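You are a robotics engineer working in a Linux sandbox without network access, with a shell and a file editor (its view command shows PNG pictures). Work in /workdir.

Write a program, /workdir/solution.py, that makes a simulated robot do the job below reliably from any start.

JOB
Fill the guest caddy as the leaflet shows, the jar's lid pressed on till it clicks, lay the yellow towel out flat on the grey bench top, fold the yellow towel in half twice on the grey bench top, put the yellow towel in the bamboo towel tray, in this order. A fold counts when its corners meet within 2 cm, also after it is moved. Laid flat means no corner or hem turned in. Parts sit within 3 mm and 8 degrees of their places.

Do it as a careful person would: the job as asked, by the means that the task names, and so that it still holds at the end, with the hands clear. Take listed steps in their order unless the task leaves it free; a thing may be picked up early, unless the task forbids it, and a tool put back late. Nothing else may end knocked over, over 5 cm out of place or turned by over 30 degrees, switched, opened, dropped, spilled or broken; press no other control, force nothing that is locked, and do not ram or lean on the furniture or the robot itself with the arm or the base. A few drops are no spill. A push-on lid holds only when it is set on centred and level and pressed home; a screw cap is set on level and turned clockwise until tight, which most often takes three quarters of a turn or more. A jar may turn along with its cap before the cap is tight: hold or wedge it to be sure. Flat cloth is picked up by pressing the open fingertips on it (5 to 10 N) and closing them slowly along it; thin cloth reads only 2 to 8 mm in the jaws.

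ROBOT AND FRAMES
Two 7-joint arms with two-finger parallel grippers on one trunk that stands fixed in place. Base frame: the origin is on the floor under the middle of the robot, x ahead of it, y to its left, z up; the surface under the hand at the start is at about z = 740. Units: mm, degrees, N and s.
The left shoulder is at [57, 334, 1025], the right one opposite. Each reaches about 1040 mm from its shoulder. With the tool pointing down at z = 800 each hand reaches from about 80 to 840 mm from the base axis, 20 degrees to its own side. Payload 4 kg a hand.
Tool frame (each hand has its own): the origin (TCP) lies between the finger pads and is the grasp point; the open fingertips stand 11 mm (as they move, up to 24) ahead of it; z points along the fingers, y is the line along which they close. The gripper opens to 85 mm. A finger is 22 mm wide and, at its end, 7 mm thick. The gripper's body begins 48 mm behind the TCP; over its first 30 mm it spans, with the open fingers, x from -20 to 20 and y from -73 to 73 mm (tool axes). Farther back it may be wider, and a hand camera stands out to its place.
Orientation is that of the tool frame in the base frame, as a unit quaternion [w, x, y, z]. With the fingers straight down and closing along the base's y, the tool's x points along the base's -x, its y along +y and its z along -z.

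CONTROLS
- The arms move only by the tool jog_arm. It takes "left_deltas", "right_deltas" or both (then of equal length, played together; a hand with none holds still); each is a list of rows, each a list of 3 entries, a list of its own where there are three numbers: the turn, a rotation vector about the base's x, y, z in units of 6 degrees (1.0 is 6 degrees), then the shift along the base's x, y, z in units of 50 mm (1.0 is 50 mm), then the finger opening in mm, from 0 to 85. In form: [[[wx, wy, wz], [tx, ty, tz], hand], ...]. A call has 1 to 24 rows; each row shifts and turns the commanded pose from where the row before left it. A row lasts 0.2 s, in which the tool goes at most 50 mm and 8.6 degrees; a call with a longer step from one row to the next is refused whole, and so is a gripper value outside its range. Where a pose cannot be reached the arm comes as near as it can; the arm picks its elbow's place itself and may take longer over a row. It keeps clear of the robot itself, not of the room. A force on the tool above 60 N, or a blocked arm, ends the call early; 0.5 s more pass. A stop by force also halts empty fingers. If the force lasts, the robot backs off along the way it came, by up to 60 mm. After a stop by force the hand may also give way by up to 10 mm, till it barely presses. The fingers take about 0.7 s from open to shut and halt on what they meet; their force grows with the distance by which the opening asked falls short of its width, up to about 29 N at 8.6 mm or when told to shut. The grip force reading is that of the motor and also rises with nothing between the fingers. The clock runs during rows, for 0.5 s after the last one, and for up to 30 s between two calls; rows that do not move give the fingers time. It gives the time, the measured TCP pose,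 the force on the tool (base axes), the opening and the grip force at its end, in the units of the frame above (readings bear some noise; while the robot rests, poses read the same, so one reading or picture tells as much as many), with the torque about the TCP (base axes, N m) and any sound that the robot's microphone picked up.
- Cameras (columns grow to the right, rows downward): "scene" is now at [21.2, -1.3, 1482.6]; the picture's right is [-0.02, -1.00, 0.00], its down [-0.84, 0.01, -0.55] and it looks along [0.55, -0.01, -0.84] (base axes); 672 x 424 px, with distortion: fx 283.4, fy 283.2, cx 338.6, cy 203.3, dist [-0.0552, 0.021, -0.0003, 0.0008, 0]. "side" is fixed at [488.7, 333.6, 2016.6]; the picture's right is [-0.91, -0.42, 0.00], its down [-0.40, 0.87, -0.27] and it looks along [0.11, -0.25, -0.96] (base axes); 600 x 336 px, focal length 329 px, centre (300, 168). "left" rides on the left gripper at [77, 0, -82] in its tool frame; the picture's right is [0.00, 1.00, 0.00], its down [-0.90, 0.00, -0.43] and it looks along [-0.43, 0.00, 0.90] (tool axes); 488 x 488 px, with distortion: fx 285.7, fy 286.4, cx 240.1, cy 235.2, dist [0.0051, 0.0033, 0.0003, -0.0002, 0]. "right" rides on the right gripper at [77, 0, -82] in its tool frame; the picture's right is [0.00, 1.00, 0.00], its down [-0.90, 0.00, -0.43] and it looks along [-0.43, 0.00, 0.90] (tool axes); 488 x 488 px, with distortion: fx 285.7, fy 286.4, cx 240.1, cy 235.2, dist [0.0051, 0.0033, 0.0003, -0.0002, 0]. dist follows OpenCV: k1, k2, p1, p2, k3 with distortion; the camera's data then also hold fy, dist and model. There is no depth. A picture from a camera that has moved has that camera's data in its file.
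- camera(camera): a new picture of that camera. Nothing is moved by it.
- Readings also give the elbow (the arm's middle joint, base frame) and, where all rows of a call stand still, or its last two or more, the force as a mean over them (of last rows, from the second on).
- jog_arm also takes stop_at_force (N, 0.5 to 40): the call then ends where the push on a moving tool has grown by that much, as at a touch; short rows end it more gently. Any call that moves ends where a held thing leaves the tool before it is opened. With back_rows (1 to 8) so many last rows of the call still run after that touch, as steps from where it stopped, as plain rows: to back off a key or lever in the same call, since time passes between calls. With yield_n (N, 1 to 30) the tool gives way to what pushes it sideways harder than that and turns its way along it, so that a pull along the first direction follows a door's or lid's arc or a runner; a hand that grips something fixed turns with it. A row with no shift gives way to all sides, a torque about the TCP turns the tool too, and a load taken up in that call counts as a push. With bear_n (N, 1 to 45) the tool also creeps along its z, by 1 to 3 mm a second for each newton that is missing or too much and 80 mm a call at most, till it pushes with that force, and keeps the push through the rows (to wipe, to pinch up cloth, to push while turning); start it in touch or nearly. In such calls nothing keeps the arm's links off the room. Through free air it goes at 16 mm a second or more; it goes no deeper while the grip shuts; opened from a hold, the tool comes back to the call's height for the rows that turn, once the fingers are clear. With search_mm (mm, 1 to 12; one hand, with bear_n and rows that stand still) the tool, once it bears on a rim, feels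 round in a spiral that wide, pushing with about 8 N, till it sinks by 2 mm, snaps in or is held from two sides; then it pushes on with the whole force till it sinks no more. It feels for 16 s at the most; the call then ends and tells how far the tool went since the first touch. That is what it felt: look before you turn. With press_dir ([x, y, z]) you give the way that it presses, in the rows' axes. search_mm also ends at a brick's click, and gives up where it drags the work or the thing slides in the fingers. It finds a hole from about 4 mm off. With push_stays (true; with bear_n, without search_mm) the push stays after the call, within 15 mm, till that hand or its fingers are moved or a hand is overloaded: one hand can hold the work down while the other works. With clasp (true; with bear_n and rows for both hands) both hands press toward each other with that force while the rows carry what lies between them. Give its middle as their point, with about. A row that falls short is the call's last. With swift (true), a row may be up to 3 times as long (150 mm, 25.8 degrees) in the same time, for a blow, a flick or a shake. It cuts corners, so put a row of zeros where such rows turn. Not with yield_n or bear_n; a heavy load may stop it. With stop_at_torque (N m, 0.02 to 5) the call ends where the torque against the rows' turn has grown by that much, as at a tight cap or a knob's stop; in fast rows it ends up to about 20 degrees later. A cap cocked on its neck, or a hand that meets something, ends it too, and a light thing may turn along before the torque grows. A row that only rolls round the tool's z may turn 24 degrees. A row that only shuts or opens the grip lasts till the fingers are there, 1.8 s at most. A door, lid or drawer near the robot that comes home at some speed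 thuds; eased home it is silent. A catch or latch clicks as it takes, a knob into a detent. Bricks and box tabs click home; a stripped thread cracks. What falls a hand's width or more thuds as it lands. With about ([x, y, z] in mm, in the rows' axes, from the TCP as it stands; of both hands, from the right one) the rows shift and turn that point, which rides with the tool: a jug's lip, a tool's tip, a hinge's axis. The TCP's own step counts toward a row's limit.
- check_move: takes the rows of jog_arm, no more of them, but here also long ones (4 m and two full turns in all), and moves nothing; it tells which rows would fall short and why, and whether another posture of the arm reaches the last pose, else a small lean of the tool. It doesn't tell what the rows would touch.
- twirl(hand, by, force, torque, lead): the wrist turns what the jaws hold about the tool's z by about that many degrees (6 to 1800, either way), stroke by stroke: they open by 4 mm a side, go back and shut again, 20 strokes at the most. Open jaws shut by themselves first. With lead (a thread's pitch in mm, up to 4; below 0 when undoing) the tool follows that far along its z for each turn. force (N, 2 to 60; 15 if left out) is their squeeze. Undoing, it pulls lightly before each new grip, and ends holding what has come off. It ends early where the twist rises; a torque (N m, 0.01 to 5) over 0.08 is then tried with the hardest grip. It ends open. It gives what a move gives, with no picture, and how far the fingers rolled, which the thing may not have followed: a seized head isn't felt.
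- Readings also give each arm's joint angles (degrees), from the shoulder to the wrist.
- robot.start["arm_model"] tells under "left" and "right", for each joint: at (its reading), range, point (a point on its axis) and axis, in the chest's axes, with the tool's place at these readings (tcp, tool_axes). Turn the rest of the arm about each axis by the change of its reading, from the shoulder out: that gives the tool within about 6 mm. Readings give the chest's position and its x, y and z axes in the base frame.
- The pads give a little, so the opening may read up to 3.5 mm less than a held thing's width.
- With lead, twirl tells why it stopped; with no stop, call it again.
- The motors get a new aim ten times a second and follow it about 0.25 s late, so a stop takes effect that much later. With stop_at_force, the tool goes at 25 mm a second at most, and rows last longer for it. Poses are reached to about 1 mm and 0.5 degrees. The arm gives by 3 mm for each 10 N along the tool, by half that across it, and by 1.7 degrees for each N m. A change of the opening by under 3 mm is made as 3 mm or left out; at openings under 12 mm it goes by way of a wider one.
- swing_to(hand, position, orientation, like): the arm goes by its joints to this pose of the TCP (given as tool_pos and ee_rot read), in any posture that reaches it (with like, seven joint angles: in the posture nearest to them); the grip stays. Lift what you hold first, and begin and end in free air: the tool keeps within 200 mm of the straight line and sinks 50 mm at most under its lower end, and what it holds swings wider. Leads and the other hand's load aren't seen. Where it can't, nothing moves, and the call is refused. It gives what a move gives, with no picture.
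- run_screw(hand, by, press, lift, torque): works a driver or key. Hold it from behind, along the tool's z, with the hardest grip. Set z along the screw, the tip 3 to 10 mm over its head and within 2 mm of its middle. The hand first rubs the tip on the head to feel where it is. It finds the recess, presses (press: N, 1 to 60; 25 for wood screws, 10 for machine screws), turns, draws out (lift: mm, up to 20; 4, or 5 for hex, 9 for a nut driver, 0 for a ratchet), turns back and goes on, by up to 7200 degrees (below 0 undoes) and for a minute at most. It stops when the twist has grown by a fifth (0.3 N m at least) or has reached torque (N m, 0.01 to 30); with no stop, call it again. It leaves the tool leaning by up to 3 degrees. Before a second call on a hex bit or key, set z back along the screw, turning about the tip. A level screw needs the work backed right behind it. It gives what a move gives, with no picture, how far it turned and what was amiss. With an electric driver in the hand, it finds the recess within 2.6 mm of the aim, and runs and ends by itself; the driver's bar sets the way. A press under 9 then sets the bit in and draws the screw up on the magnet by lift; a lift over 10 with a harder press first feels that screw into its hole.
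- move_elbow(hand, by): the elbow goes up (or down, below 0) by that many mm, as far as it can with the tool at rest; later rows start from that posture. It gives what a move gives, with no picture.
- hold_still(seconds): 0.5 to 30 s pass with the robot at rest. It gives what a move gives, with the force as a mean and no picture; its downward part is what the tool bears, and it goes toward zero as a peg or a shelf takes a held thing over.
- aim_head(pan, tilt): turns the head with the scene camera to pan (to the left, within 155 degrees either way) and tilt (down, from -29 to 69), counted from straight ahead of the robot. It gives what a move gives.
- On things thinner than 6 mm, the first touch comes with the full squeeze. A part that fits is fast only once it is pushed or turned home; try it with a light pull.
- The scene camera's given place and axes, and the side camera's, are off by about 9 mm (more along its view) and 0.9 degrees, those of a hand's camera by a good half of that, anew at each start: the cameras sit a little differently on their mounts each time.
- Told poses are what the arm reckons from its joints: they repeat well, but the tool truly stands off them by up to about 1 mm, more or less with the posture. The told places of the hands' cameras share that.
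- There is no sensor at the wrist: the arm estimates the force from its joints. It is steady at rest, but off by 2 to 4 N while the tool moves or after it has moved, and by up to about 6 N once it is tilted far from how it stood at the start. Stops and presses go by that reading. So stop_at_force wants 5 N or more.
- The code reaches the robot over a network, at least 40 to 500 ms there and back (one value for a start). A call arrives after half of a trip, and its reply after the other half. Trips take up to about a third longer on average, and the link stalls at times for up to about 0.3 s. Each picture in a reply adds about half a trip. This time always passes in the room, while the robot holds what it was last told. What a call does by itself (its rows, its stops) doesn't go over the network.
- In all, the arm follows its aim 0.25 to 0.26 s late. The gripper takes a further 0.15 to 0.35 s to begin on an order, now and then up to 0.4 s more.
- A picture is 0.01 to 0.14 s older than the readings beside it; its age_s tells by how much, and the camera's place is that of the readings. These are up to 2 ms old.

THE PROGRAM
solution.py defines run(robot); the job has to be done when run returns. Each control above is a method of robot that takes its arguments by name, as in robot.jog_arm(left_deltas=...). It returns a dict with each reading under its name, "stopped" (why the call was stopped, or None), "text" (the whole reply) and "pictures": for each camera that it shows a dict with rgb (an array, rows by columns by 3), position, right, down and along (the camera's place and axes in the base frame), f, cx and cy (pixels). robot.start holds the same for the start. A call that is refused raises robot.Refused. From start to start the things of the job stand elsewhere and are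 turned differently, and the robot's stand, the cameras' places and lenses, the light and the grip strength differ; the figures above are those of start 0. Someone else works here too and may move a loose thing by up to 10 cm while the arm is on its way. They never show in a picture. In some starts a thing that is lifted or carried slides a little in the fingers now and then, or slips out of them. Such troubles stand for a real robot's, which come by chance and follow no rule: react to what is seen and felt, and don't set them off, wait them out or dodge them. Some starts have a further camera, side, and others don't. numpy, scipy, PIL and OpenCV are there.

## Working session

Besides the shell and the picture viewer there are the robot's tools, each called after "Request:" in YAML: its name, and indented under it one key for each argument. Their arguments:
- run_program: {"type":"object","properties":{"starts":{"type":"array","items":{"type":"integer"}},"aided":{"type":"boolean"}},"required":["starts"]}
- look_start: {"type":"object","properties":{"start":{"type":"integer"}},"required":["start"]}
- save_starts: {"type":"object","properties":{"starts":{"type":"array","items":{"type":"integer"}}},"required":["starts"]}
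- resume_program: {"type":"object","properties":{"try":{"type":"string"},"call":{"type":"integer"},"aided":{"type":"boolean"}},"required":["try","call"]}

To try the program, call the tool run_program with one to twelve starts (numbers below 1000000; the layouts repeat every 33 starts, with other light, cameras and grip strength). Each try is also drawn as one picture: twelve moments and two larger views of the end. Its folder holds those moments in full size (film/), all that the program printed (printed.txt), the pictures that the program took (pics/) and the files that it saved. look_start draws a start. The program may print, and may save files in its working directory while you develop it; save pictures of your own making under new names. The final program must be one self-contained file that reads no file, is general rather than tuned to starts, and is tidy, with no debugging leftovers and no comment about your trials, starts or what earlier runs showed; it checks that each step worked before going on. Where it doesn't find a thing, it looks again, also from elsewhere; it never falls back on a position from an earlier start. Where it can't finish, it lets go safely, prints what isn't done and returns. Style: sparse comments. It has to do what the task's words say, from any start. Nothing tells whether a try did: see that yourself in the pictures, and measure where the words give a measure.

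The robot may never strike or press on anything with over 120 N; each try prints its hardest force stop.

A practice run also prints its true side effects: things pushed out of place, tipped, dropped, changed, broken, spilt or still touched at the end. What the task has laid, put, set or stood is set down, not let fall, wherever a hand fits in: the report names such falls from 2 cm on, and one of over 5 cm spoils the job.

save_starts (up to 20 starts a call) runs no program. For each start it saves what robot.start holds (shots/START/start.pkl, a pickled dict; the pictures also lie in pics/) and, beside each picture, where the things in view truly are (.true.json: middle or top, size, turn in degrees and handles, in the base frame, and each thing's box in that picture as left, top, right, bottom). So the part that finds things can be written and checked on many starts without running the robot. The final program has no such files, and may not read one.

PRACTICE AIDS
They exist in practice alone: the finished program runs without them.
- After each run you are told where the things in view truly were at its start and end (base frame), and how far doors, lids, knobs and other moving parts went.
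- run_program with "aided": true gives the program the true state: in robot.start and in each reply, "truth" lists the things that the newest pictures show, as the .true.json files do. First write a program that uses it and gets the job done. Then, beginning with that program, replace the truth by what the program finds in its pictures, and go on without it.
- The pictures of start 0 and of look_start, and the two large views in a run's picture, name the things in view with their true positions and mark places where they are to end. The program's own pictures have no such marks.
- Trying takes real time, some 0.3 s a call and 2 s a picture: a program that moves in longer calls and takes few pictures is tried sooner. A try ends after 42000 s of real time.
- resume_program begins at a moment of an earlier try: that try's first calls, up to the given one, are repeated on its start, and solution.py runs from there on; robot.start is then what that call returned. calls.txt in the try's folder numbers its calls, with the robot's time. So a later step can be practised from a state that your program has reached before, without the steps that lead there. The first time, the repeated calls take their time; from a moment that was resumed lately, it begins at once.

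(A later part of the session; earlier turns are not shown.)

```bash
cd /workdir; cat dev/p55_towel.py
```

```text
# ---------------------------------------------------------------- the towel

PATIENCE = 950.0
HEM_RANGE = 35.0, 140.0
SKEW, TWIST, BERTH_YAW = 39.0, -14.0, -36.0
HALVED_DEPTH, SHORTFALL = 198.0, 28.0


class TowelWork(Fingers):
    def __init__(self, rig, caddy):
        super().__init__(rig)
        self.caddy, (self.left, self.right) = caddy, rig.hands
        self.tray = self.lane = self.tip = self.shortfall = None
        self.deadline = rig.state["time_s"] + PATIENCE
        rig.obstacles = [(FULL_CADDY, caddy)]

    @property
    def bench(self):
        return self.rig.bench

    def at(self, x, y):
        """A point so far in from the bench's front edge and to the left of the free lane's middle."""
        return vec(self.bench.front + x, self.lane + y)

    # ---- looking

    def find_tray(self):
        places = [self.bench.at(*place) for place in ((420, -420), (300, -380), (400, -250))]
        for place in ([self.tray.p] if self.tray else []) + places:
            view = self.right.look_at(place, -40, 0, 400)
            sighting = search(BAMBOO, [view], standing(0, 0, self.bench.z))
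            report("tray", BAMBOO, sighting)
            if sighting.good and sighting.seen > 0.8:
                self.tray = standing(*sighting.pose.p, wrap(sighting.pose.yaw, 180))
                return view
        raise Trouble("the towel tray was not found")

    def prepare(self):
        """Finds the tray and picks the lane between it and the caddy."""
        self.left.park()
        view = self.find_tray()
        low, high = self.tray.apply(BAMBOO.points)[:, 1].max(), self.caddy.apply(CADDY.points)[:, 1].min()
        self.lane = min((low + high) / 2, low + TOWEL_SHORT / 2 + 60)
        self.rig.resurvey([view, self.glance(self.right, self.at(280, 15), -90, 470)])

    def glance(self, hand, centre, yaw, height):
        eye = vec(centre, self.bench.z + height)
        poses = [hand.eased(Pose(eye + back * unit(self.at(250, 0) - centre) @ np.eye(2, 3) - 15 * toward(yaw), facing(yaw + aside, -8)))
                 for back in (0, 70, 140) for aside in (0, 25, -25, 50, -50)]
        hand.travel(next((pose for pose in poses if hand.route(pose)[0] < 6), poses[0]), grip=85)
        view = hand.look()
        view.hide(self.caddy.apply(FULL_CADDY.solids[1]))
        return view

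    def survey(self, hand, centre, yaw, height, thickness=3.0, whole=True, hidden=None):
        """The towel's outline; more pictures are taken where it is missing or runs out of sight."""
        views, elsewhere = [], [self.at(*place) for place in ((380, 100), (200, -200), (150, 200))]
        while True:
            views.append(self.glance(hand, centre, yaw, height))
            if hidden is not None:
                views[-1].hide(hidden, 6)
            outline = see_towel(views, self.bench, self.bench.z + thickness, [self.tray.apply(BAMBOO.points), self.caddy.apply(FULL_CADDY.points)])
            note(views[-1], outline)
            if outline is None:
                if not elsewhere:
                    raise Trouble("the towel was not found")
                centre, height = elsewhere.pop(0), 400
            elif whole and outline.blind.any() and len(views) < 3:
                centre = (outline.rim[outline.blind].mean(0) * 2 + outline.middle) / 3
            else:
                return outline

    def measure(self, centre, yaw, height, thickness):
        """The outline of a folded towel that lies clear of the tray."""
        return self.survey(self.right, centre, yaw, height, thickness, whole=False, hidden=self.tray.apply(BAMBOO.points))

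    # ---- laying it flat

    def abreast(self, stations, span, inward, y=0.0):
        """A path for two corners side by side; inward is the left one's, and the right one's mirrors it."""
        return lambda hold: [hold.pinch.spot(self.at(x, y + hold.hand.side * (span + more) / 2), height, hold.hand.side * inward)
                             for x, height, more in stations]

    @staticmethod
    def on_corner(corner, creased):
        """The pinches that may take a corner, best first."""
        sides = (-1, 1) if norm(corner.sides[0]) > min(60, norm(corner.sides[1])) else (1, -1)
        return [Pinch.across(corner)] * creased + [Pinch.on_hem(corner, side) for side in sides]

    def take_corner(self, hand, path, corners):
        try:
            self.pinch(path, *[{hand: pinch} for corner in corners for pinch in self.on_corner(corner, True)], tries=1)
        except Missed:
            self.release(hand)
            self.pinch(path, *[{hand: pinch} for corner in corners for pinch in self.on_corner(corner, False)])

    def trail(self, corners):
        """Lifts the towel by one of the corners and lays it in a line behind the right hand; gives the opposite corner."""
        end = vec(self.bench.front + 100, self.bench.middle - 470)
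        lines = [heading(self.bench.at(x, 0)[:2] - end) for x in range(150, 400, 20)]
        line = max(lines, key=lambda line: min(norm(end + 540 * flat(line) - self.caddy.p[:2]), 190) + line / 90)

        def path(hold):
            return [Spot(hold.pinch.p, 150, hold.pinch.along),
                    *[hold.pinch.spot(end + run * flat(line), height, line) for run, height in ((490, 500), (255, 255), (30, 30), (0, 14))]]

        self.take_corner(self.right, path, corners)
        for again in (False, True):
            self.carry(path, slice(again, 2), step=40)
            if again:
                self.shake(45 * Z)
            self.rig.wait(1)
            self.carry(path, slice(2, None))
            held, seen = self.holds[self.right].place, self.survey(self.left, end + 390 * flat(line), 70, 330, whole=False)
            tip = max(seen.corners, key=lambda c: norm(c.p - held), default=None)
            report("tip", tip and (tip.p, round(tip.angle), round(norm(tip.p - held))))
            if tip and norm(tip.p - held) > 380:
                return tip
            self.tip = tip and tip.p
            self.left.park()
        raise Trouble("the towel was not held by a corner")

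    def lay_diagonal(self, tip):
        """With one corner held, takes the opposite one and lays the diagonal so that the other two show."""
        span = np.hypot(TOWEL_SHORT, TOWEL_LONG) - 12
        path = self.abreast([(220, 200, -20), (280, 310, -15), (280, 310, 0), (440, 270, 0), (400, 205, 0), (300, 170, 0),
                             (230, 150, 0), (100, 35, 0), (70, 14, 0)], span, -90, -20)
        self.take_corner(self.left, path, [tip])
        self.carry(path, slice(2))
        self.carry(self.abreast([(280, 310, 45)], span, -90, -20), step=3, stop_at_force=5)
        report("span", norm(self.holds[self.left].place - self.holds[self.right].place))
        self.carry(path, slice(2, 3))
        self.shake(45 * Z)
        self.carry(path, slice(3, 4))
        self.rig.wait(1)
        self.carry(path, slice(4, None), step=25)

    def lay_flat(self, pinches, away, shaken=False):
        """Hangs the towel by a short hem and lays it down along the lane."""
        stations = ([(200, 200, -25), (80, 420, -15), (30, 400, -4), (65, 335, -4), (420, 60, -4), (495, 14, -4)] if away else
                    [(250, 220, -25), (470, 410, -15), (505, 395, -4), (475, 335, -4), (125, 60, -4), (55, 14, -4)])
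        path = self.abreast(stations, TOWEL_SHORT, -135 if away else -45)
        self.pinch(path, pinches)
        self.carry(path, slice(2))
        if shaken:
            self.shake(35 * Z)
        self.carry(path, slice(2, 3))
        self.rig.wait(1)
        self.carry(path, slice(3, None), step=25)
        self.release(*self.rig.hands)

    def open_up(self, outline, attempt):
        """From any heap to a towel that lies roughly flat."""
        def promise(corner):
            if self.tip is not None:
                return -norm(corner.p - self.tip)
            return norm(corner.p - outline.middle) - 2 * max(0, abs(corner.angle - 85) - 15)

        corners = sorted(outline.corners, key=promise, reverse=True)
        if not corners:
            raise Trouble("the towel shows no corner")
        first, self.tip = attempt % 2 * (self.tip is None), None
        tip = self.trail((corners[first:] + corners)[:3])
        self.tip = None
        self.lay_diagonal(tip)
        self.release(self.right)
        outline = self.survey(self.right, self.at(220, -20), -60, 400, whole=False)
        self.lay_flat({self.right: self.on_peak(outline, self.holds[self.left].place)}, away=True)
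        self.tip = self.at(100, -TOWEL_SHORT / 2)

    @staticmethod
    def on_peak(outline, held):
        """The pinch for the other end of the short hem that is held, whose tip may be tucked under."""
        peaks = [c for c in outline.corners if 215 < norm(c.p - held) < 310 and abs(c.angle - 90) < 25 and c.p[0] > held[0] + 100]
        report("peaks", [c.p - held for c in peaks])
        if peaks:
            return Pinch.on_hem(max(peaks, key=lambda c: c.p[1]), 1)
        rim = outline.rim[(np.abs(np.linalg.norm(outline.rim - held, axis=1) - 255) < 65) & (outline.rim[:, 0] > held[0] + 100)]
        if not len(rim):
            raise Trouble("no third corner showed")
        tip = rim[(rim @ flat(15)).argmax()]
        blunt = Corner(tip, heading(held - tip) + 45, 90, None)
        tucked = np.clip(275 - norm(tip - held), 0, 50)
        report("blunt", tip - held)
        return Pinch.on_hem(blunt, 1)._replace(corner=blunt._replace(p=tip + tucked * unit(tip - held)))

    def lay_again(self, hems):
        a, b = max(hems, key=lambda hem: min(norm(hem[0].sides[1]), norm(hem[1].sides[0])))
        away, self.tip = a.p[1] < b.p[1], None
        first, second = (self.right, self.left) if away else (self.left, self.right)
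        self.lay_flat({first: Pinch.on_hem(a, 1), second: Pinch.on_hem(b, -1)}, away, shaken=True)

    def smooth(self, quad):
        """Drags the towel by its near or its far corners, whichever have more room; that pulls it straight."""
        near = quad.points[:, 0].mean() > self.bench.front + np.mean(HEM_RANGE) + TOWEL_LONG / 2 - 10
        x = HEM_RANGE[0] + 24 if near else HEM_RANGE[1] + TOWEL_LONG - 24
        strokes = {}
        for hand, i in zip(self.rig.hands, (1, 2) if near else (0, 3)):
            inward = quad.corners[i].inward if quad.corners[i] else quad.yaw + 225 + 90 * i
            strokes[hand] = quad.points[i] + 34 * flat(inward), self.at(x, hand.side * (TOWEL_SHORT / 2 - 21))
        self.drag(strokes)

    def spread(self):
        """Works on the towel till it lies flat and face up in the lane; gives its corners."""
        smoothed = laid = opened = 0
        while True:
            self.left.park()
            outline = self.survey(self.right, self.at(280, 15), -90, 470)
            quad = outline.quad()
            slack = np.array([TOWEL_LONG, TOWEL_SHORT] * 2) - quad.sides
            astray = quad.points.mean(0) - self.at(np.mean(HEM_RANGE) + TOWEL_LONG / 2, 0)
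            report("quad", quad.points.round().astype(int).tolist(), [int(bool(c)) for c in quad.corners], round(min(quad.gap, 999)), slack.round(), astray.round(), round(quad.yaw), round(outline.area / TOWEL_LONG / TOWEL_SHORT, 2))
            nearly = outline.area > 0.84 * TOWEL_LONG * TOWEL_SHORT and quad.sides[::2].mean() > 330
            face_down = nearly and outline.face_down(quad)
            if face_down:
                self.tip = quad.points[1]
            elif (all(quad.corners) and quad.gap < 7 + smoothed and slack.max() < 4 + 1.5 * smoothed and slack.min() > -15
                  and (np.abs(astray) < [75, 30]).all() and abs(quad.yaw) < 8):
                self.tip = None
                return quad
            smoothable = nearly and not face_down and smoothed < 1 + 2 * all(quad.corners)
            if not smoothable and self.rig.state["time_s"] > self.deadline:
                raise Trouble("the towel could not be laid flat")
            try:
                if smoothable:
                    smoothed += 1
                    self.smooth(quad)
                elif outline.short_hems() and not face_down and laid < 2:
                    smoothed, laid = 0, laid + 1
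                    self.lay_again(outline.short_hems())
                else:
                    smoothed, laid, opened = 0, 0, opened + 1
                    self.open_up(outline, (opened - 1) // 2)
            except Trouble as trouble:
                report("Trouble", trouble)
                self.let_go()

    def let_go(self):
        """Lowers whatever is held onto the bench and opens the fingers."""
        full = [hold for hand, hold in self.holds.items() if hand.grip == 0 and hand.opening > THINNEST]
        if full:
            middle = np.mean([hold.place for hold in full], axis=0)
            aloft = max(hold.hand.pose.p[2] for hold in full) > self.bench.z + 80
            aside = (np.clip(middle, self.at(150, -50), self.at(250, 50)) - middle) * aloft
            self.rig.move({hold.hand: [hold.pose(Spot(hold.place + aside, 25, heading(hold.along)))] for hold in full},
                          may_stop=True, roughly=True)
        if self.holds:
            self.release(*self.holds)

    # ---- folding

    def first_fold(self, quad, berth):
        """Pinches and path that lift the towel by its middle and lay it down halved, with its hems at the berth.

        The skew of the pinches sets the upper leaf a little to the left, which the second fold takes back."""
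        left, right = quad.points[:2].mean(0), quad.points[2:].mean(0)
        across = unit(left - right)
        yaw, half = heading(across) - 90, norm(left - right) / 2 - 14.5
        pinches = {hand: Pinch(middle - 15 * hand.side * across, yaw + SKEW, 3, 56, follow=False)
                   for hand, middle in zip(self.rig.hands, (left, right))}
        stations = ((-25, 205, 65, 14), (-25, 175, 65, 14), (35, 160, 65, 6), (75, 140, 65, 0), (115, 85, 50, 0), (177, 14, 35, 0),
                    (197, 22, 35, 0), (217, 60, 35, 0))

        def path(hold):
            side = hold.hand.side * half
            between = (hold.pinch.p - side * across + berth.p[:2]) / 2 + side * flat((yaw + berth.yaw) / 2 + 90)
            return [Spot(hold.pinch.p, 70, yaw), Spot(hold.pinch.p, 205, yaw), Spot(between, 215, (yaw + berth.yaw) / 2, 30),
                    *[Spot(berth.apply([ahead, 0, 0])[:2] + side * flat(berth.yaw + lag + 90), height, berth.yaw + lag + TWIST, tilt)
                      for ahead, height, tilt, lag in stations]]

        return pinches, path

    def second_fold(self, start, along, inset):
        """Pinches for the near right corner and the edge behind it, and their path for each goal of that corner."""
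        ahead, behind = flat(along), flat(along - 90)
        manners = {self.left: (inset, 0, 48), self.right: (HALVED_DEPTH - 30, 8, 35)}
        pinches = {hand: Pinch(start + 32 * ahead + depth * behind, along, 6, 78, 5) for hand, (depth, _, _) in manners.items()}
        stations = ((220, 35, 0, 0), (158, 100, 0, 0), (128, 92, 0, 0), (118, 86, 0.8, -2), (83, 45, 1, -3), (70.5, 20, 1, -3),
                    (38, 170, 0.4, -3))

        def path(goal, hold):
            depth, higher, lean = manners[hold.hand]
            return [Spot(goal - short * ahead + (depth + aside) * behind, height + higher, along, tilt * lean)
                    for short, height, tilt, aside in stations]

        return pinches, lambda goal: functools.partial(path, goal)

    def halve(self, quad):
        """Makes the first fold; gives the left and the right end of the hems."""
        berth = standing(*self.bench.at(135, -125), BERTH_YAW)
        pinches, path = self.first_fold(quad, berth)
        self.pinch(path, pinches)
        self.carry(path, slice(4), step=30)
        self.rig.wait(1)
        self.carry(path, slice(4, 9), step=16)
        self.rig.play({hand: [(hand.pose, 24)] for hand in pinches})
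        self.carry(path, slice(9, None), step=15)
        self.withdraw(*pinches)
        self.left.park()
        outline = self.measure(berth.apply([95, 0, 0])[:2], BERTH_YAW - 90, 330, 7)
        halved = outline.quad(BERTH_YAW)
        end, start = outline.span(halved.yaw)
        show("fold1", halved)
        report("span", end, start, round(norm(end - start), 1), quad.sides[1::2])
        if np.abs(halved.sides[::2] - HALVED_DEPTH - 4).max() > 22 or abs(norm(end - start) - quad.sides[1::2].mean()) > 28:
            raise Trouble("the first fold went wrong")
        return end, start

    def left_end(self, end, along):
        """The hems' left end, which creeps while the other one is lifted, from the camera above it."""
        outline = see_towel([self.left.look()], self.bench, self.bench.z + 6, [])
        near = np.linalg.norm(outline.rim - end, axis=1) < 45 if outline else np.zeros(0, bool)
        if near.sum() < 40 or outline.blind[near].mean() > 0.3:
            return end - 5 * flat(along)
        axes = turn(Z, along)[:2, :2]
        return axes @ (outline.rim[near & ~outline.blind] @ axes).max(0)

    def quarter(self, end, start):
        """Makes the second fold; gives the corners of the folded towel."""
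        along, ahead = heading(end - start), unit(end - start)
        for inset in (23, 38):
            pinches, path_to = self.second_fold(start, along, inset)
            self.pinch(path_to(end), pinches)
            if self.left.opening > TWO_LAYERS:
                break
            self.release(*pinches)
        else:
            raise Trouble("the pinch caught only the upper leaf")
        self.carry(path_to(end - 5 * ahead), slice(3), step=20)
        goal = self.left_end(end, along)
        report("edge", goal, (goal - end) @ turn(Z, along - 90)[:2, :2])
        path = path_to(goal)
        self.carry(path, slice(3, 5), step=15)
        self.carry(path, slice(5, 6), step=10)
        # The leading finger stays while the other one draws back, then sweeps the turned-up edge over.
        self.rig.play({hand: [(hand.pose, 16)] for hand in pinches})
        self.rig.play({hand: [(hand.pose.shifted(-hold.along * (opening - 16) / 2), opening) for opening in (24, 36, 48, 60, 70, 70, 70)]
                       for hand, hold in self.holds.items()})
        self.rig.move({hand: [hand.eased(hand.pose.shifted(vec(run * ahead, rise))) for run, rise in ((45, 32), (70, 45))]
                       for hand in pinches}, step=8)
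        self.carry(path, slice(6, None))
        self.holds.clear()
        self.left.park()
        yaw = along - 90
        outline = self.measure(goal - 60 * ahead + 85 * flat(yaw), yaw - 50, 230, 12)
        folded = outline.quad(yaw)
        show("fold2", folded)
        self.shortfall = outline.shortfall(folded)
        report("shortfall", round(self.shortfall))
        if np.abs(folded.sides - [HALVED_DEPTH + 5, TOWEL_SHORT / 2] * 2).max() > 35 or self.shortfall > SHORTFALL:
            raise Trouble("the second fold went wrong")
        return folded

    def fold(self):
        quad = self.spread()
        score("flat")
        return self.quarter(*self.halve(quad))

    # ---- putting it away

    def bring_to_tray(self, quad):
        """Slides the folded towel in front of the tray."""
        start, goal = quad.points.mean(0), self.tray.apply([-270, 0, 0])[:2]
        goal[0] = max(goal[0], self.bench.front + 125)
        corner = vec(goal[0], min(start[1], goal[1] + 260))
        self.slide(self.right, start, quad.yaw, [((start + corner) / 2, (quad.yaw + self.tray.yaw) / 2),
                                                 *[(corner + t * (goal - corner), self.tray.yaw) for t in (0, 0.33, 0.67, 1)]], 16)
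        return self.measure(goal + (10, 0), -30, 230, 12).quad(self.tray.yaw)

    def put_away(self, quad, over_rim):
        """Takes the folded towel by its far edge and draws it over the rim into the tray."""
        edge, back = quad.points[::3].mean(0), quad.yaw + 180
        stations = ((-170, 100), (-97, 115), (-42, 112), (0, 80), (35, 50), (51, 30))[2 * over_rim:]

        def path(_):
            return [Spot(edge + 50 * flat(back), 48 + 30 * over_rim, back),
                    *[Spot(self.tray.apply([x, 0, 0])[:2], height, self.tray.yaw + 180) for x, height in stations]]

        self.pinch(path, {self.right: Pinch(edge + 25 * flat(back), back, 12 + 14 * over_rim, 66, 11)})
        self.carry(path, slice(3), step=15)
        self.carry(path, slice(3, None), step=12)
        self.release(self.right)

    def beyond_rim(self, outline):
        """How far outside the tray each point of an outline lies."""
        local = self.tray.inverse().apply(np.c_[outline.rim, np.full(len(outline.rim), self.bench.z)])[:, :2]
        report("in tray", local.min(0), local.max(0))
        return (np.abs(local) - BAMBOO.size[:2]).max(1)

    def stow(self, quad):
        over_rim = False
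        self.find_tray()
        for _ in range(4):
            try:
                if not over_rim:
                    quad = self.bring_to_tray(quad)
                    show("slid", quad)
                self.put_away(quad, over_rim)
            except Trouble as trouble:
                report("Trouble", trouble)
                self.let_go()
            sighting = fit(BAMBOO, self.tray, [self.glance(self.right, self.tray.p[:2], -40, 300)], [10, 10, 0, 0, 0, 4],
                           (16, 12, 9, 6, 4, 3, 2, 1.5))
            report("tray", BAMBOO, sighting)
            if sighting.support > 0.5:
                self.tray = sighting.pose
            outline = self.survey(self.right, self.tray.p[:2], -40, 300, 26)
            beyond = self.beyond_rim(outline)
            score("tray")
            if beyond.max() < 10:
                return
            quad, over_rim = outline.quad(self.tray.yaw), beyond.min() < 0
        raise Trouble("the towel is not all in the tray")
```

```bash
cd /workdir; cat dev/p50_cloth.py; cat dev/p25_bench.py; cat dev/p90_main.py
```

```text
# ---------------------------------------------------------------- handling cloth

LEANS = {0: 0, 16: 1.6, -16: 1.6, 30: 3, -30: 3}
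HOVER = 130.0
THINNEST, TWO_LAYERS, THICKEST = 2.2, 5.0, 24.0
Spot = namedtuple("Spot", "p height along tilt", defaults=(0.0,))


class Missed(Trouble):
    """The fingers shut on nothing."""


def flat(degrees):
    return toward(degrees)[:2]


class Pinch(namedtuple("Pinch", "p along thickness opening dip follow force corner", defaults=(3.0, 52.0, 0.0, True, 10.0, None))):
    """Fingers that close on the line along, which points into the cloth; the outer one may dip to the bench beside it."""

    @classmethod
    def on_hem(cls, corner, side):
        """A flat layer only gathers along a hem; side is -1 for the one clockwise of the corner's middle line."""
        along = corner.inward + side * corner.angle / 2
        return cls(corner.p + 31 * flat(along) + 11 * flat(along - 90 * side), along, corner=corner)

    @classmethod
    def across(cls, corner):
        """A corner that is creased already gathers across its middle line."""
        depth = np.clip(28 / np.tan(np.radians(corner.angle / 2)), 26, 60)
        return cls(corner.p + depth * flat(corner.inward), corner.inward + 90, 3, 36, 0, False, 7, corner)

    def spot(self, corner, height, inward):
        """Where the fingertips are when the pinched corner is at a place."""
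        turned = inward - self.corner.inward
        return Spot(corner + turn(Z, turned)[:2, :2] @ (self.p - self.corner.p), height, self.along + turned)

    @property
    def sweep(self):
        """The hand follows its outer finger, so that the inner one keeps the rest of the towel in place."""
        return toward(self.along) * self.follow * (self.opening / 2 - 4)


class Hold:
    """A pinch, with the side that the hand faces and its lean about the closing line."""

    def __init__(self, hand, pinch, twist, lean):
        self.hand, self.pinch, self.twist, self.lean = hand, pinch, twist, lean
        down = self.pose(Spot(pinch.p, pinch.thickness + 2, pinch.along), level=pinch.opening > 0)
        R = turn(toward(pinch.along + 90), -np.degrees(pinch.dip / (pinch.opening + 7))) @ down.R
        self.down = Pose(down.apply([0, 0, 24]) - 24 * R[:, 2] - pinch.dip / 2 * Z, R)

    def pose(self, spot, level=False):
        """The tool's pose with the fingertips at a spot; its tilt leans the wrist ahead."""
        R = turn(toward(spot.along + 90), spot.tilt) @ facing(spot.along + self.twist, self.lean)
        tips = vec(spot.p, self.hand.rig.bench.z + spot.height)
        pose = self.hand.eased(Pose(tips - 24 * R[:, 2], R), R[:, 1] if level else None)
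        return pose.shifted(Z * 11 * np.abs(pose.R[2, :2]).sum())

    @property
    def place(self):
        return self.hand.pose.apply([0, 0, 24])[:2]

    @property
    def along(self):
        return self.hand.pose.R[:, 1] * -np.sign(self.twist)


class Fingers:
    """Pinches, carries and drags cloth. A path is a function that gives the spots for a hold."""

    def __init__(self, rig):
        self.rig, self.holds = rig, {}

    def plan(self, pinches, path):
        """The cost of the best holds for the pinches, and those holds with their poses."""
        @functools.cache
        def option(hand, twist, lean):
            if hand in pinches:
                hold = Hold(hand, pinches[hand], twist, lean)
                poses = [hand.eased(hold.down.shifted(HOVER * Z)), hold.down, *map(hold.pose, path(hold))]
                strain, q, _ = hand.route(poses[0], poses[1:], heed=len(pinches) == 1)
            else:
                hold, q = self.holds[hand], hand.joints
                poses = [hand.pose, hand.pose, *map(hold.pose, path(hold))]
                track = hand.chain.follow(q, poses)
                strain = min(hand.strain(track), 9) if track else np.inf
            return strain, hold, poses, strain < 10 and [hand.chain.body(q) for q in hand.chain.stations(q, poses)]

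        hands = [hand for hand in self.rig.hands[::-1] if hand in pinches or hand in self.holds]
        manners = [((twist, lean), cost) for twist in (90, -90) for lean, cost in LEANS.items()]
        choices = itertools.product(*[manners if hand in pinches else [((0, 0), 0)] for hand in hands])
        best, chosen = np.inf, None
        for choice in sorted(choices, key=lambda choice: sum(cost for _, cost in choice)):
            cost = sum(cost for _, cost in choice)
            if cost >= best:
                break
            options = [option(hand, *manner) for hand, (manner, _) in zip(hands, choice)]
            if all(bodies for *_, bodies in options):
                gap = min(map(apart, options[0][3], options[1][3])) if len(hands) == 2 else np.inf
                cost += sum(strain for strain, *_ in options) + max(0, 30 - gap) / 5
                if gap > 12 and cost < best:
                    best, chosen = cost, [(hold, poses) for _, hold, poses, _ in options if hold.hand in pinches]
        return best, chosen

    def reach(self, path, *choices):
        """Sets the fingers down for the first choice of pinches that comes easily, else for the best one."""
        best, chosen = np.inf, None
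        for rank, pinches in enumerate(choices):
            if best > 4 + 3 * rank:
                cost, holds = self.plan(pinches, path)
                if cost + 3 * rank < best:
                    best, chosen = cost + 3 * rank, holds
        if chosen is None:
            raise Trouble("the towel cannot be taken there")
        report("plan", round(best, 1), [(h.hand.name, h.twist, h.lean, h.pinch.opening, h.pinch.p) for h, _ in chosen])
        for hold, poses in chosen:
            other = self.rig.other(hold.hand)
            if other not in self.holds and hold.hand.route(poses[0], poses[1:])[0] >= 10:
                other.park()
            hold.hand.travel(poses[0], poses[1:], grip=hold.pinch.opening)
            self.holds[hold.hand] = hold
        self.rig.move({hold.hand: [hold.down.shifted(30 * Z), hold.down] for hold, _ in chosen}, step=25)
        return [hold for hold, _ in chosen]

    def pinch(self, path, *choices, tries=2):
        holds = self.reach(path, *choices)
        steps, force = np.linspace(0, 1, 8), holds[0].pinch.force
        for attempt in range(tries):
            for hold in holds if attempt else ():
                hold.hand.shift(15 * Z, grip=10)
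                hold.hand.move(hold.down.shifted(15 * Z), grip=hold.pinch.opening)
                hold.hand.move(hold.down)
            self.rig.play({hold.hand: [(hold.hand.pose, hold.pinch.opening)] * 3 for hold in holds}, bear_n=force, **PRESS)
            self.rig.play({hold.hand: [(hold.hand.pose.shifted(went * hold.pinch.sweep), hold.pinch.opening * (1 - shut))
                                       for went, shut in zip([0, *steps, 1], [*steps, 1, 1])] for hold in holds},
                          bear_n=force, **PRESS)
            if self.rig.stopped or max(hold.hand.opening for hold in holds) > 17:
                self.rig.play({hold.hand: [(hold.hand.pose, hold.hand.opening * (1 - shut)) for shut in (*steps, 1)]
                               for hold in holds}, bear_n=force, **PRESS)
            report("pinched", [hold.hand.opening for hold in holds])
            if any(hold.hand.opening > THICKEST for hold in holds):
                self.release(*self.holds)
                raise Trouble("the pinch caught something else than the towel")
            holds = [hold for hold in holds if hold.hand.opening < THINNEST]
            if not holds:
                return
        raise Missed("the pinch caught no cloth")

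    def carry(self, path, part=slice(None), step=35, **options):
        self.rig.move({hand: [hold.pose(spot) for spot in path(hold)[part]] for hand, hold in self.holds.items()},
                      step=step, **options)

    def shake(self, by):
        self.rig.play({hand: [(hand.pose.shifted(sign * by), 0) for sign in (1, -1, 1, -1, 0)] for hand in self.holds}, swift=True)

    def release(self, *hands):
        """Undoes the pinch, so that the gathered cloth unrolls outward."""
        holds = [self.holds[hand] for hand in hands]
        ends = {hold: hold.hand.eased(hold.hand.pose.shifted(-norm(hold.pinch.sweep) * unit(hold.along * [1, 1, 0]))) for hold in holds}
        self.rig.play({hold.hand: [(hold.hand.pose.blend(end, t), 16 + t * (hold.pinch.opening - 16)) for t in np.linspace(0, 1, 6)]
                       for hold, end in ends.items()})
        self.withdraw(*hands)

    def withdraw(self, *hands):
        for hand in hands:
            self.holds.pop(hand, None)
        self.rig.move({hand: [hand.pose.shifted(30 * Z), hand.eased(hand.pose.shifted(HOVER * Z))] for hand in hands}, roughly=True)

    def drag(self, strokes, thickness=3.0):
        """Presses shut fingers on the cloth and slides it from one point to another."""
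        def path(hold):
            return [Spot(p, thickness + 2, 0) for p in np.linspace(*strokes[hold.hand], 4)[1:]]

        self.reach(path, {hand: Pinch(start, 0, thickness, 0) for hand, (start, _) in strokes.items()})
        self.carry(path, step=10, bear_n=5, **PRESS)
        self.withdraw(*strokes)

    def slide(self, hand, start, along, stations, thickness):
        """Presses open fingers on a folded cloth and slides it through stations of place and heading."""
        height = thickness - 8

        def path(_):
            return [Spot(place, height, turned) for place, turned in stations]

        hold, = self.reach(path, {hand: Pinch(start, along, thickness, 72, follow=False)})
        hand.stay(6, bear_n=7, **PRESS)
        height = hand.pose.p[2] - hold.down.p[2] + thickness + 2
        self.carry(path, step=12, bear_n=5, **PRESS)
        self.withdraw(hand)


def find_bench(views, near=None, z=740.0):
    """The bench, from the shadow lines at the foot of its side walls and the drop at its front edge."""
    grid = Grid(30, 900, -900, 900, 3)
    depth, width = 160, round((BENCH_WIDTH + 2 * WALL_GAP) / 3)
    sides = fronts = 0
    for view in views:
        slack = 6 if view.hand else 45
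        rgb, valid = view.plan(grid, z)
        light = cv2.GaussianBlur(np.log(rgb.mean(2) + 10), (0, 0), 1.2)
        valid = cv2.erode(valid.astype(np.uint8), np.ones((15, 15)))
        lines = np.cumsum(valid * np.clip(np.minimum(np.roll(light, 7, 1), np.roll(light, -7, 1)) - light, 0, 0.2), 0)
        drops = np.cumsum(valid * np.clip(np.roll(light, -2, 0) - np.roll(light, 2, 0), -0.4, 0.4), 1)
        lines = gaussian_filter1d(maximum_filter1d(lines[depth:] - lines[:-depth], slack // 3 + 1, 1), slack / 6 + 1, 1)
        sides += lines[:, width:] + lines[:, :-width]
        fronts += gaussian_filter1d((drops[:, width:] - drops[:, :-width])[:-depth], slack / 12 + 0.5, 0)
    places = grid.place(np.dstack(np.indices(sides.shape))) + [FRONT_LIP, BENCH_WIDTH + WALL_GAP]
    barred = 0 if near is None else 1e6 * (np.abs(places - [near.front, near.left]).max(2) > 45)
    column = (3 * sides + fronts - barred).max(0).argmax()
    return Bench(*places[(fronts - barred)[:, column].argmax(), column], z)


# ---------------------------------------------------------------- the job

def run(robot):
    rig, towel = Rig(robot), None
    undone = "filling the caddy, then laying out, folding and putting away the towel"
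    try:
        rig.leave_walls()
        caddy = CaddyWork(rig)
        caddy.fill()
        undone = "laying out, folding and putting away the towel"
        towel = TowelWork(rig, caddy.caddy)
        persist(towel.prepare, 2)
        folded = persist(towel.fold, 4, towel.let_go)
        undone = "putting the towel in the tray"
        towel.stow(folded)
        print(f"All steps are done; the towel's top layer stops about {towel.shortfall:.0f} mm short of the corner.")
    except Exception as trouble:
        print(f"Not done: {undone} ({trouble}).")
        with contextlib.suppress(Trouble):
            if towel:
                towel.let_go()
            for hand in rig.hands:
                hand.park()
```

```bash
cd /workdir; cat dev/x8.py dev/x40.py dev/x48.py dev/x50.py dev/build.sh dev/mockall.sh; cat dev/dev_common.py
```

```text
DROPS={}
def inject(w):
    if START not in DROPS: return
    name,frac=DROPS[START]; ins=w.insert; done=[]
    def insert(part,transfer,held):
        if part.name==name and not done:
            done.append(1); h=w.hand; seat=spun(w.seat(part),transfer.spin_to); goal=w.lifted(seat@held.inverse(),seat); a=h.pose
            n=int(a.steps_to(goal,30,7))+2
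            w.rig.play({h:[(a.blend(goal,(i+1)/n),0 if i+3<frac*n else transfer.grip.width+12) for i in range(min(n,int(frac*n)+2))]}); h.set_grip(0); print('INJECTED drop')
            raise Trouble('dropped')
        ins(part,transfer,held)
    w.insert=insert
def caddy_score():
    c=TRUTH[NAMES['caddy']]; cp=standing(*c['centre'][:2],740,c['yaw']); out=[]
    for part in PARTS:
        t=TRUTH[NAMES[part.name]]; d=cp.inverse().apply(t['centre'])-part.middle(SEATS[part][0])
        dy=wrap(t['yaw']-c['yaw'],180) if part.period else 0
        if norm(d[:2])>2.2 or abs(d[2])>1.6 or t['tilt']>3 or abs(dy)>4: out.append((part.name,d.round(1),t['tilt'],dy))
    print('SCORE caddy t',RIG[0].state['time_s'],out or 'all in')
RIG=[]
def do_caddy(robot):
    rig=Rig(robot); RIG.append(rig); b=TRUTH['grey bench top']['top']; print('true bench',b[0]-390,b[1]+570,vars(rig.bench)); rig.leave_walls()
    w=CaddyWork(rig); inject(w)
    try: w.fill()
    except Trouble as e: print('GAVE UP',e)
    rig.picture('left'); caddy_score(); return w
@guarded
def run(robot): do_caddy(robot)
CAP=560
SHOW_TOWEL=True
def score(tag):
    t=TRUTH['yellow towel']; d=np.array(t['own_corners'],float)[:,:2]
    print('SCORE',tag,'t',RIG[0].state['time_s'],'open',t['lies_open'],'top',t['top_z'],'spread %.0f'%max(norm(a-b) for a in d for b in d),'pairs',sorted(round(norm(a-b)) for a,b in itertools.combinations(d,2))[:2],np.array(t['own_corners']).astype(int).tolist())
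def show(tag,q): report(tag,q.points.round().astype(int).tolist(),q.sides.round(),round(min(q.gap,999))); score(tag)
def towel_only(robot):
    rig=Rig(robot); RIG.append(rig); rig.leave_walls(); w=CaddyWork(rig); persist(w.calibrate,3); return w
@guarded
def run(robot):
    w=do_caddy(robot) if FULL(START) else towel_only(robot)
    t=TowelWork(w.rig,w.caddy); persist(t.prepare,2); t.stow(persist(t.fold,4,t.let_go))
FULL=lambda s: True
CAP=1000
FULL=lambda s: False
CAP=400
SHORTFALL=45
MOCK='V' in os.environ
def offsets(tag,cams=('scene',)):
    for c in cams: RIG[0].picture(c)
    if MOCK: return (3,-10) if tag.endswith('0') else (19,-30) if tag.endswith('1') else (11,-10)
    f=np.array(TRUTH['yellow towel']['own_corners'],float)[IX]; ac=unit((f[0]-f[3])*[1,1,0]); A=np.array([[ac[1],-ac[0],0],ac,Z]); l,r=A@(f[1]-f[0]),A@(f[2]-f[3])
    print('OFFS',tag,'L%+3.0f%+3.0f%+3.0f R%+3.0f%+3.0f%+3.0f'%(*l,*r),'w',round(norm(f[0]-f[3])),round(norm(f[1]-f[2])),'top',TRUTH['yellow towel']['top_z'])
    return (l[1]+r[1])/2,min(l[0],r[0])
IX=[0,3,2,1]
def landing(w,berth,half,twist):
    stations = ((-25, 205, 65, 14), (-25, 175, 65, 14), (35, 160, 65, 6), (75, 140, 65, 0), (115, 85, 50, 0), (177, 14, 35, 0),
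                (197, 22, 35, 0), (217, 60, 35, 0), (140,130,50,0),(50,215,65,8))
    return lambda hold:[Spot(berth.apply([ahead,0,0])[:2]+hold.hand.side*half*flat(berth.yaw+lag+90),height,berth.yaw+lag+twist,tilt) for ahead,height,tilt,lag in stations]
def halve(w,quad):
    if not MOCK:
        c=np.array(TRUTH['yellow towel']['own_corners'],float)[:,:2]; IX[:]=[int(np.linalg.norm(c-p,axis=1).argmin()) for p in quad.points]
    berth = standing(*w.bench.at(135, -125), BERTH_YAW); rig=w.rig
    pinches,path=w.first_fold(quad,berth); width=norm(quad.points[:2].mean(0)-quad.points[2:].mean(0))
    slack=3 if START%2 else 1.5; twist=0
    land=landing(w,berth,width/2-13-slack,twist)
    def whole(hold):
        a,b,c=path(hold)[:3]; return [a,b,c._replace(p=c.p-hold.hand.side*slack*flat(c.along+90))]+land(hold)[:8]
    w.pinch(whole,pinches); w.carry(whole,slice(4),step=30)
    for k in range(4):
        rig.wait(1); offsets('hang%d'%k,('scene',))
        w.carry(land,slice(1,4),step=16); offsets('touch%d'%k); w.carry(land,slice(4,6),step=16)
        e,a=offsets('slack %.1f twist %d laid%d'%(slack,twist,k),('left','right','scene'))
        if k==3 or (8.5<=e<=15.5 and a>-24): break
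        if e<8.5: twist-=18
        elif twist: twist+=9
        else: slack-=3
        old,land=land,landing(w,berth,width/2-13-slack,twist)
        w.carry(lambda hold:[old(hold)[8],land(hold)[9],land(hold)[0]],step=30)
    rig.play({hand: [(hand.pose, 24)] for hand in pinches}); offsets('open')
    w.carry(land,slice(6,8),step=15); w.withdraw(*pinches); w.left.park()
    outline = w.measure(berth.apply([95, 0, 0])[:2], BERTH_YAW - 90, 330, 7); offsets('free',())
    halved = outline.quad(BERTH_YAW); end, start = outline.span(halved.yaw)
    show("fold1", halved); report("span", end, start, round(norm(end - start), 1), quad.sides[1::2])
    if np.abs(halved.sides[::2] - HALVED_DEPTH - 4).max() > 35: raise Trouble("the first fold went wrong")
    return end,start
TowelWork.halve=halve
CAP=450
#!/bin/bash
# build.sh EXPERIMENT : parts + dev logging + experiment
cd /workdir; cat dev/p[1-8][0-9]_*.py dev/dev_common.py $(for f in "$@"; do echo dev/$f; done) > solution.py
#!/bin/bash
# mockall.sh FAKE [starts] : plans of all layouts with the kinematic mock
cd /workdir; cat solution.py dev/$1 > /tmp/s.py; shift
one(){ V=0 N=$1 python3 dev/mock.py $1 /tmp/s.py > /tmp/mock_$1.txt 2>&1; }; export -f one
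echo ${@:-$(seq 0 32)} | tr ' ' '\n' | OMP_NUM_THREADS=1 xargs -P2 -I{} bash -c 'one {}'

np.set_printoptions(precision=1, suppress=True, linewidth=200, legacy='1.25')
import os, pickle, builtins, traceback
_LOG = open('log.txt', 'w', buffering=1) if 'runs' in os.getcwd() else None
def print(*a, **k): builtins.print(*a, **k, file=_LOG)
START = int(os.environ.get('N') or (os.getcwd().split('start')[-1].split('_')[0] if 'start' in os.getcwd() else 0))
def resumed(robot):
    if 'arm_model' not in robot.start:
        first = pickle.load(open(f'/workdir/shots/{START % 33}/start.pkl', 'rb'))
        robot.start = {**first, **robot.start, 'resumed': True}
    import glob, json
    for f in glob.glob(f'/workdir/shots/{START % 33}/pics/*.true.json'):
        for t in json.load(open(f))['things']: TRUTH[t['name']] = t
def guarded(f):
    def run(robot):
        resumed(robot)
        try: f(robot)
        except Exception:
            print(traceback.format_exc()); builtins.print(traceback.format_exc()[-200:])
    return run
_call = Rig.call
TRUTH = {}
import time as _time
_T0 = _time.time(); print('wall clock', _T0)
def _predict(h, rows):
    p, q, big = h.pose, h.joints, 0
    for w, t, g in rows:
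        p = Pose(p.p + 50 * np.array(t), turn(w, 6) @ p.R)
        n = h.chain.settle(q, p, 6)[0]; big = max(big, np.abs(n - q).max()); q = n
    return q, big
def _logged(self, control, **a):
    pred = {h: _predict(h, a[h.name + '_deltas']) for h in self.hands if h.name + '_deltas' in a}
    r = _call(self, control, **a)
    for h, (q, big) in pred.items():
        if not r['stopped'] and np.abs(q - h.joints).max() > 6: print('   ELBOW?', h.name, 'predicted', q.round(), 'step', round(big, 1))
    self.n = getattr(self, 'n', 0) + 1
    for t in r.get('truth', []): TRUTH[t['name']] = t
    if control == 'camera':
        t = TRUTH.get('yellow towel')
        print(f'#{self.n} camera', a['camera'], (str(t['own_corners']).replace('.0',''), t['lies_open'], t['top_z']) if t and SHOW_TOWEL else '')
    else:
        hs = [h for h in self.hands if h.name + '_deltas' in a or a.get('hand') == h.name] or self.hands
        o = {k: v for k, v in a.items() if k not in ('left_deltas', 'right_deltas', 'position', 'orientation', 'like', 'hand')}
        extra = {k: v for k, v in r.items() if not k.startswith(('left_', 'right_', 'chest', 'head', 'truth', 'pictures', 'text', 'time_s', 'stopped')) and 'joints allow' not in k}
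        print(f'#{self.n} {control[:5]} t={r["time_s"]} w={_time.time()-_T0:.0f}', o or '', *[f'{h.name[0]} {h.pose.p} j{np.round(h.joints).astype(int)} F{h.force} o{h.opening}' for h in hs], (r['stopped'] or '')[:110], extra or '')
    if r.get('time_s', 0) > CAP: raise RuntimeError('time cap')
    return r
CAP = 1e9
Rig.call = _logged
SHOW_TOWEL = False
def truth_bench(robot):
    for t in robot.start.get('truth', []): TRUTH[t['name']] = t
    b = TRUTH['grey bench top']['top']
    return Bench(b[0] - 390, b[1] + 570, 740.0)
def note(view, o):
    if o is None: return print('   no outline')
    print('   outline area %.0f' % o.area, 'blind %.2f' % o.blind.mean(), *['%s a%d s%d/%d' % (c.p.round(), c.angle, norm(c.sides[0]), norm(c.sides[1])) for c in o.corners])

NAMES={'green bottle':'green shampoo bottle','yellow bottle':'yellow conditioner bottle','blue bottle':'blue shower gel bottle','pink bottle':'pink body milk bottle','jar':'cotton pad jar','tumbler':'white tumbler','soap dish':'guest soap dish','soap':'lavender soap bar','lid':'wooden jar lid','caddy':'walnut guest caddy','towel tray':'bamboo towel tray'}
def report(what, *a):
    a=list(a)
    if a and isinstance(a[0],Shape):
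        sh,s=a[:2]; t=TRUTH.get(NAMES[sh.name],{}); c=s.pose.apply(sh.size*Z/2)
        a[:2]=[sh.name,c,'yaw %.1f'%s.pose.yaw if sh.period else '','q %.2f %.2f %.2f'%tuple(s[1:]),'err',c-vec(t.get('centre',t.get('top',[0,0,0]))),'tilt',t.get('tilt'),'|']
    print('  >',what,*a)
```

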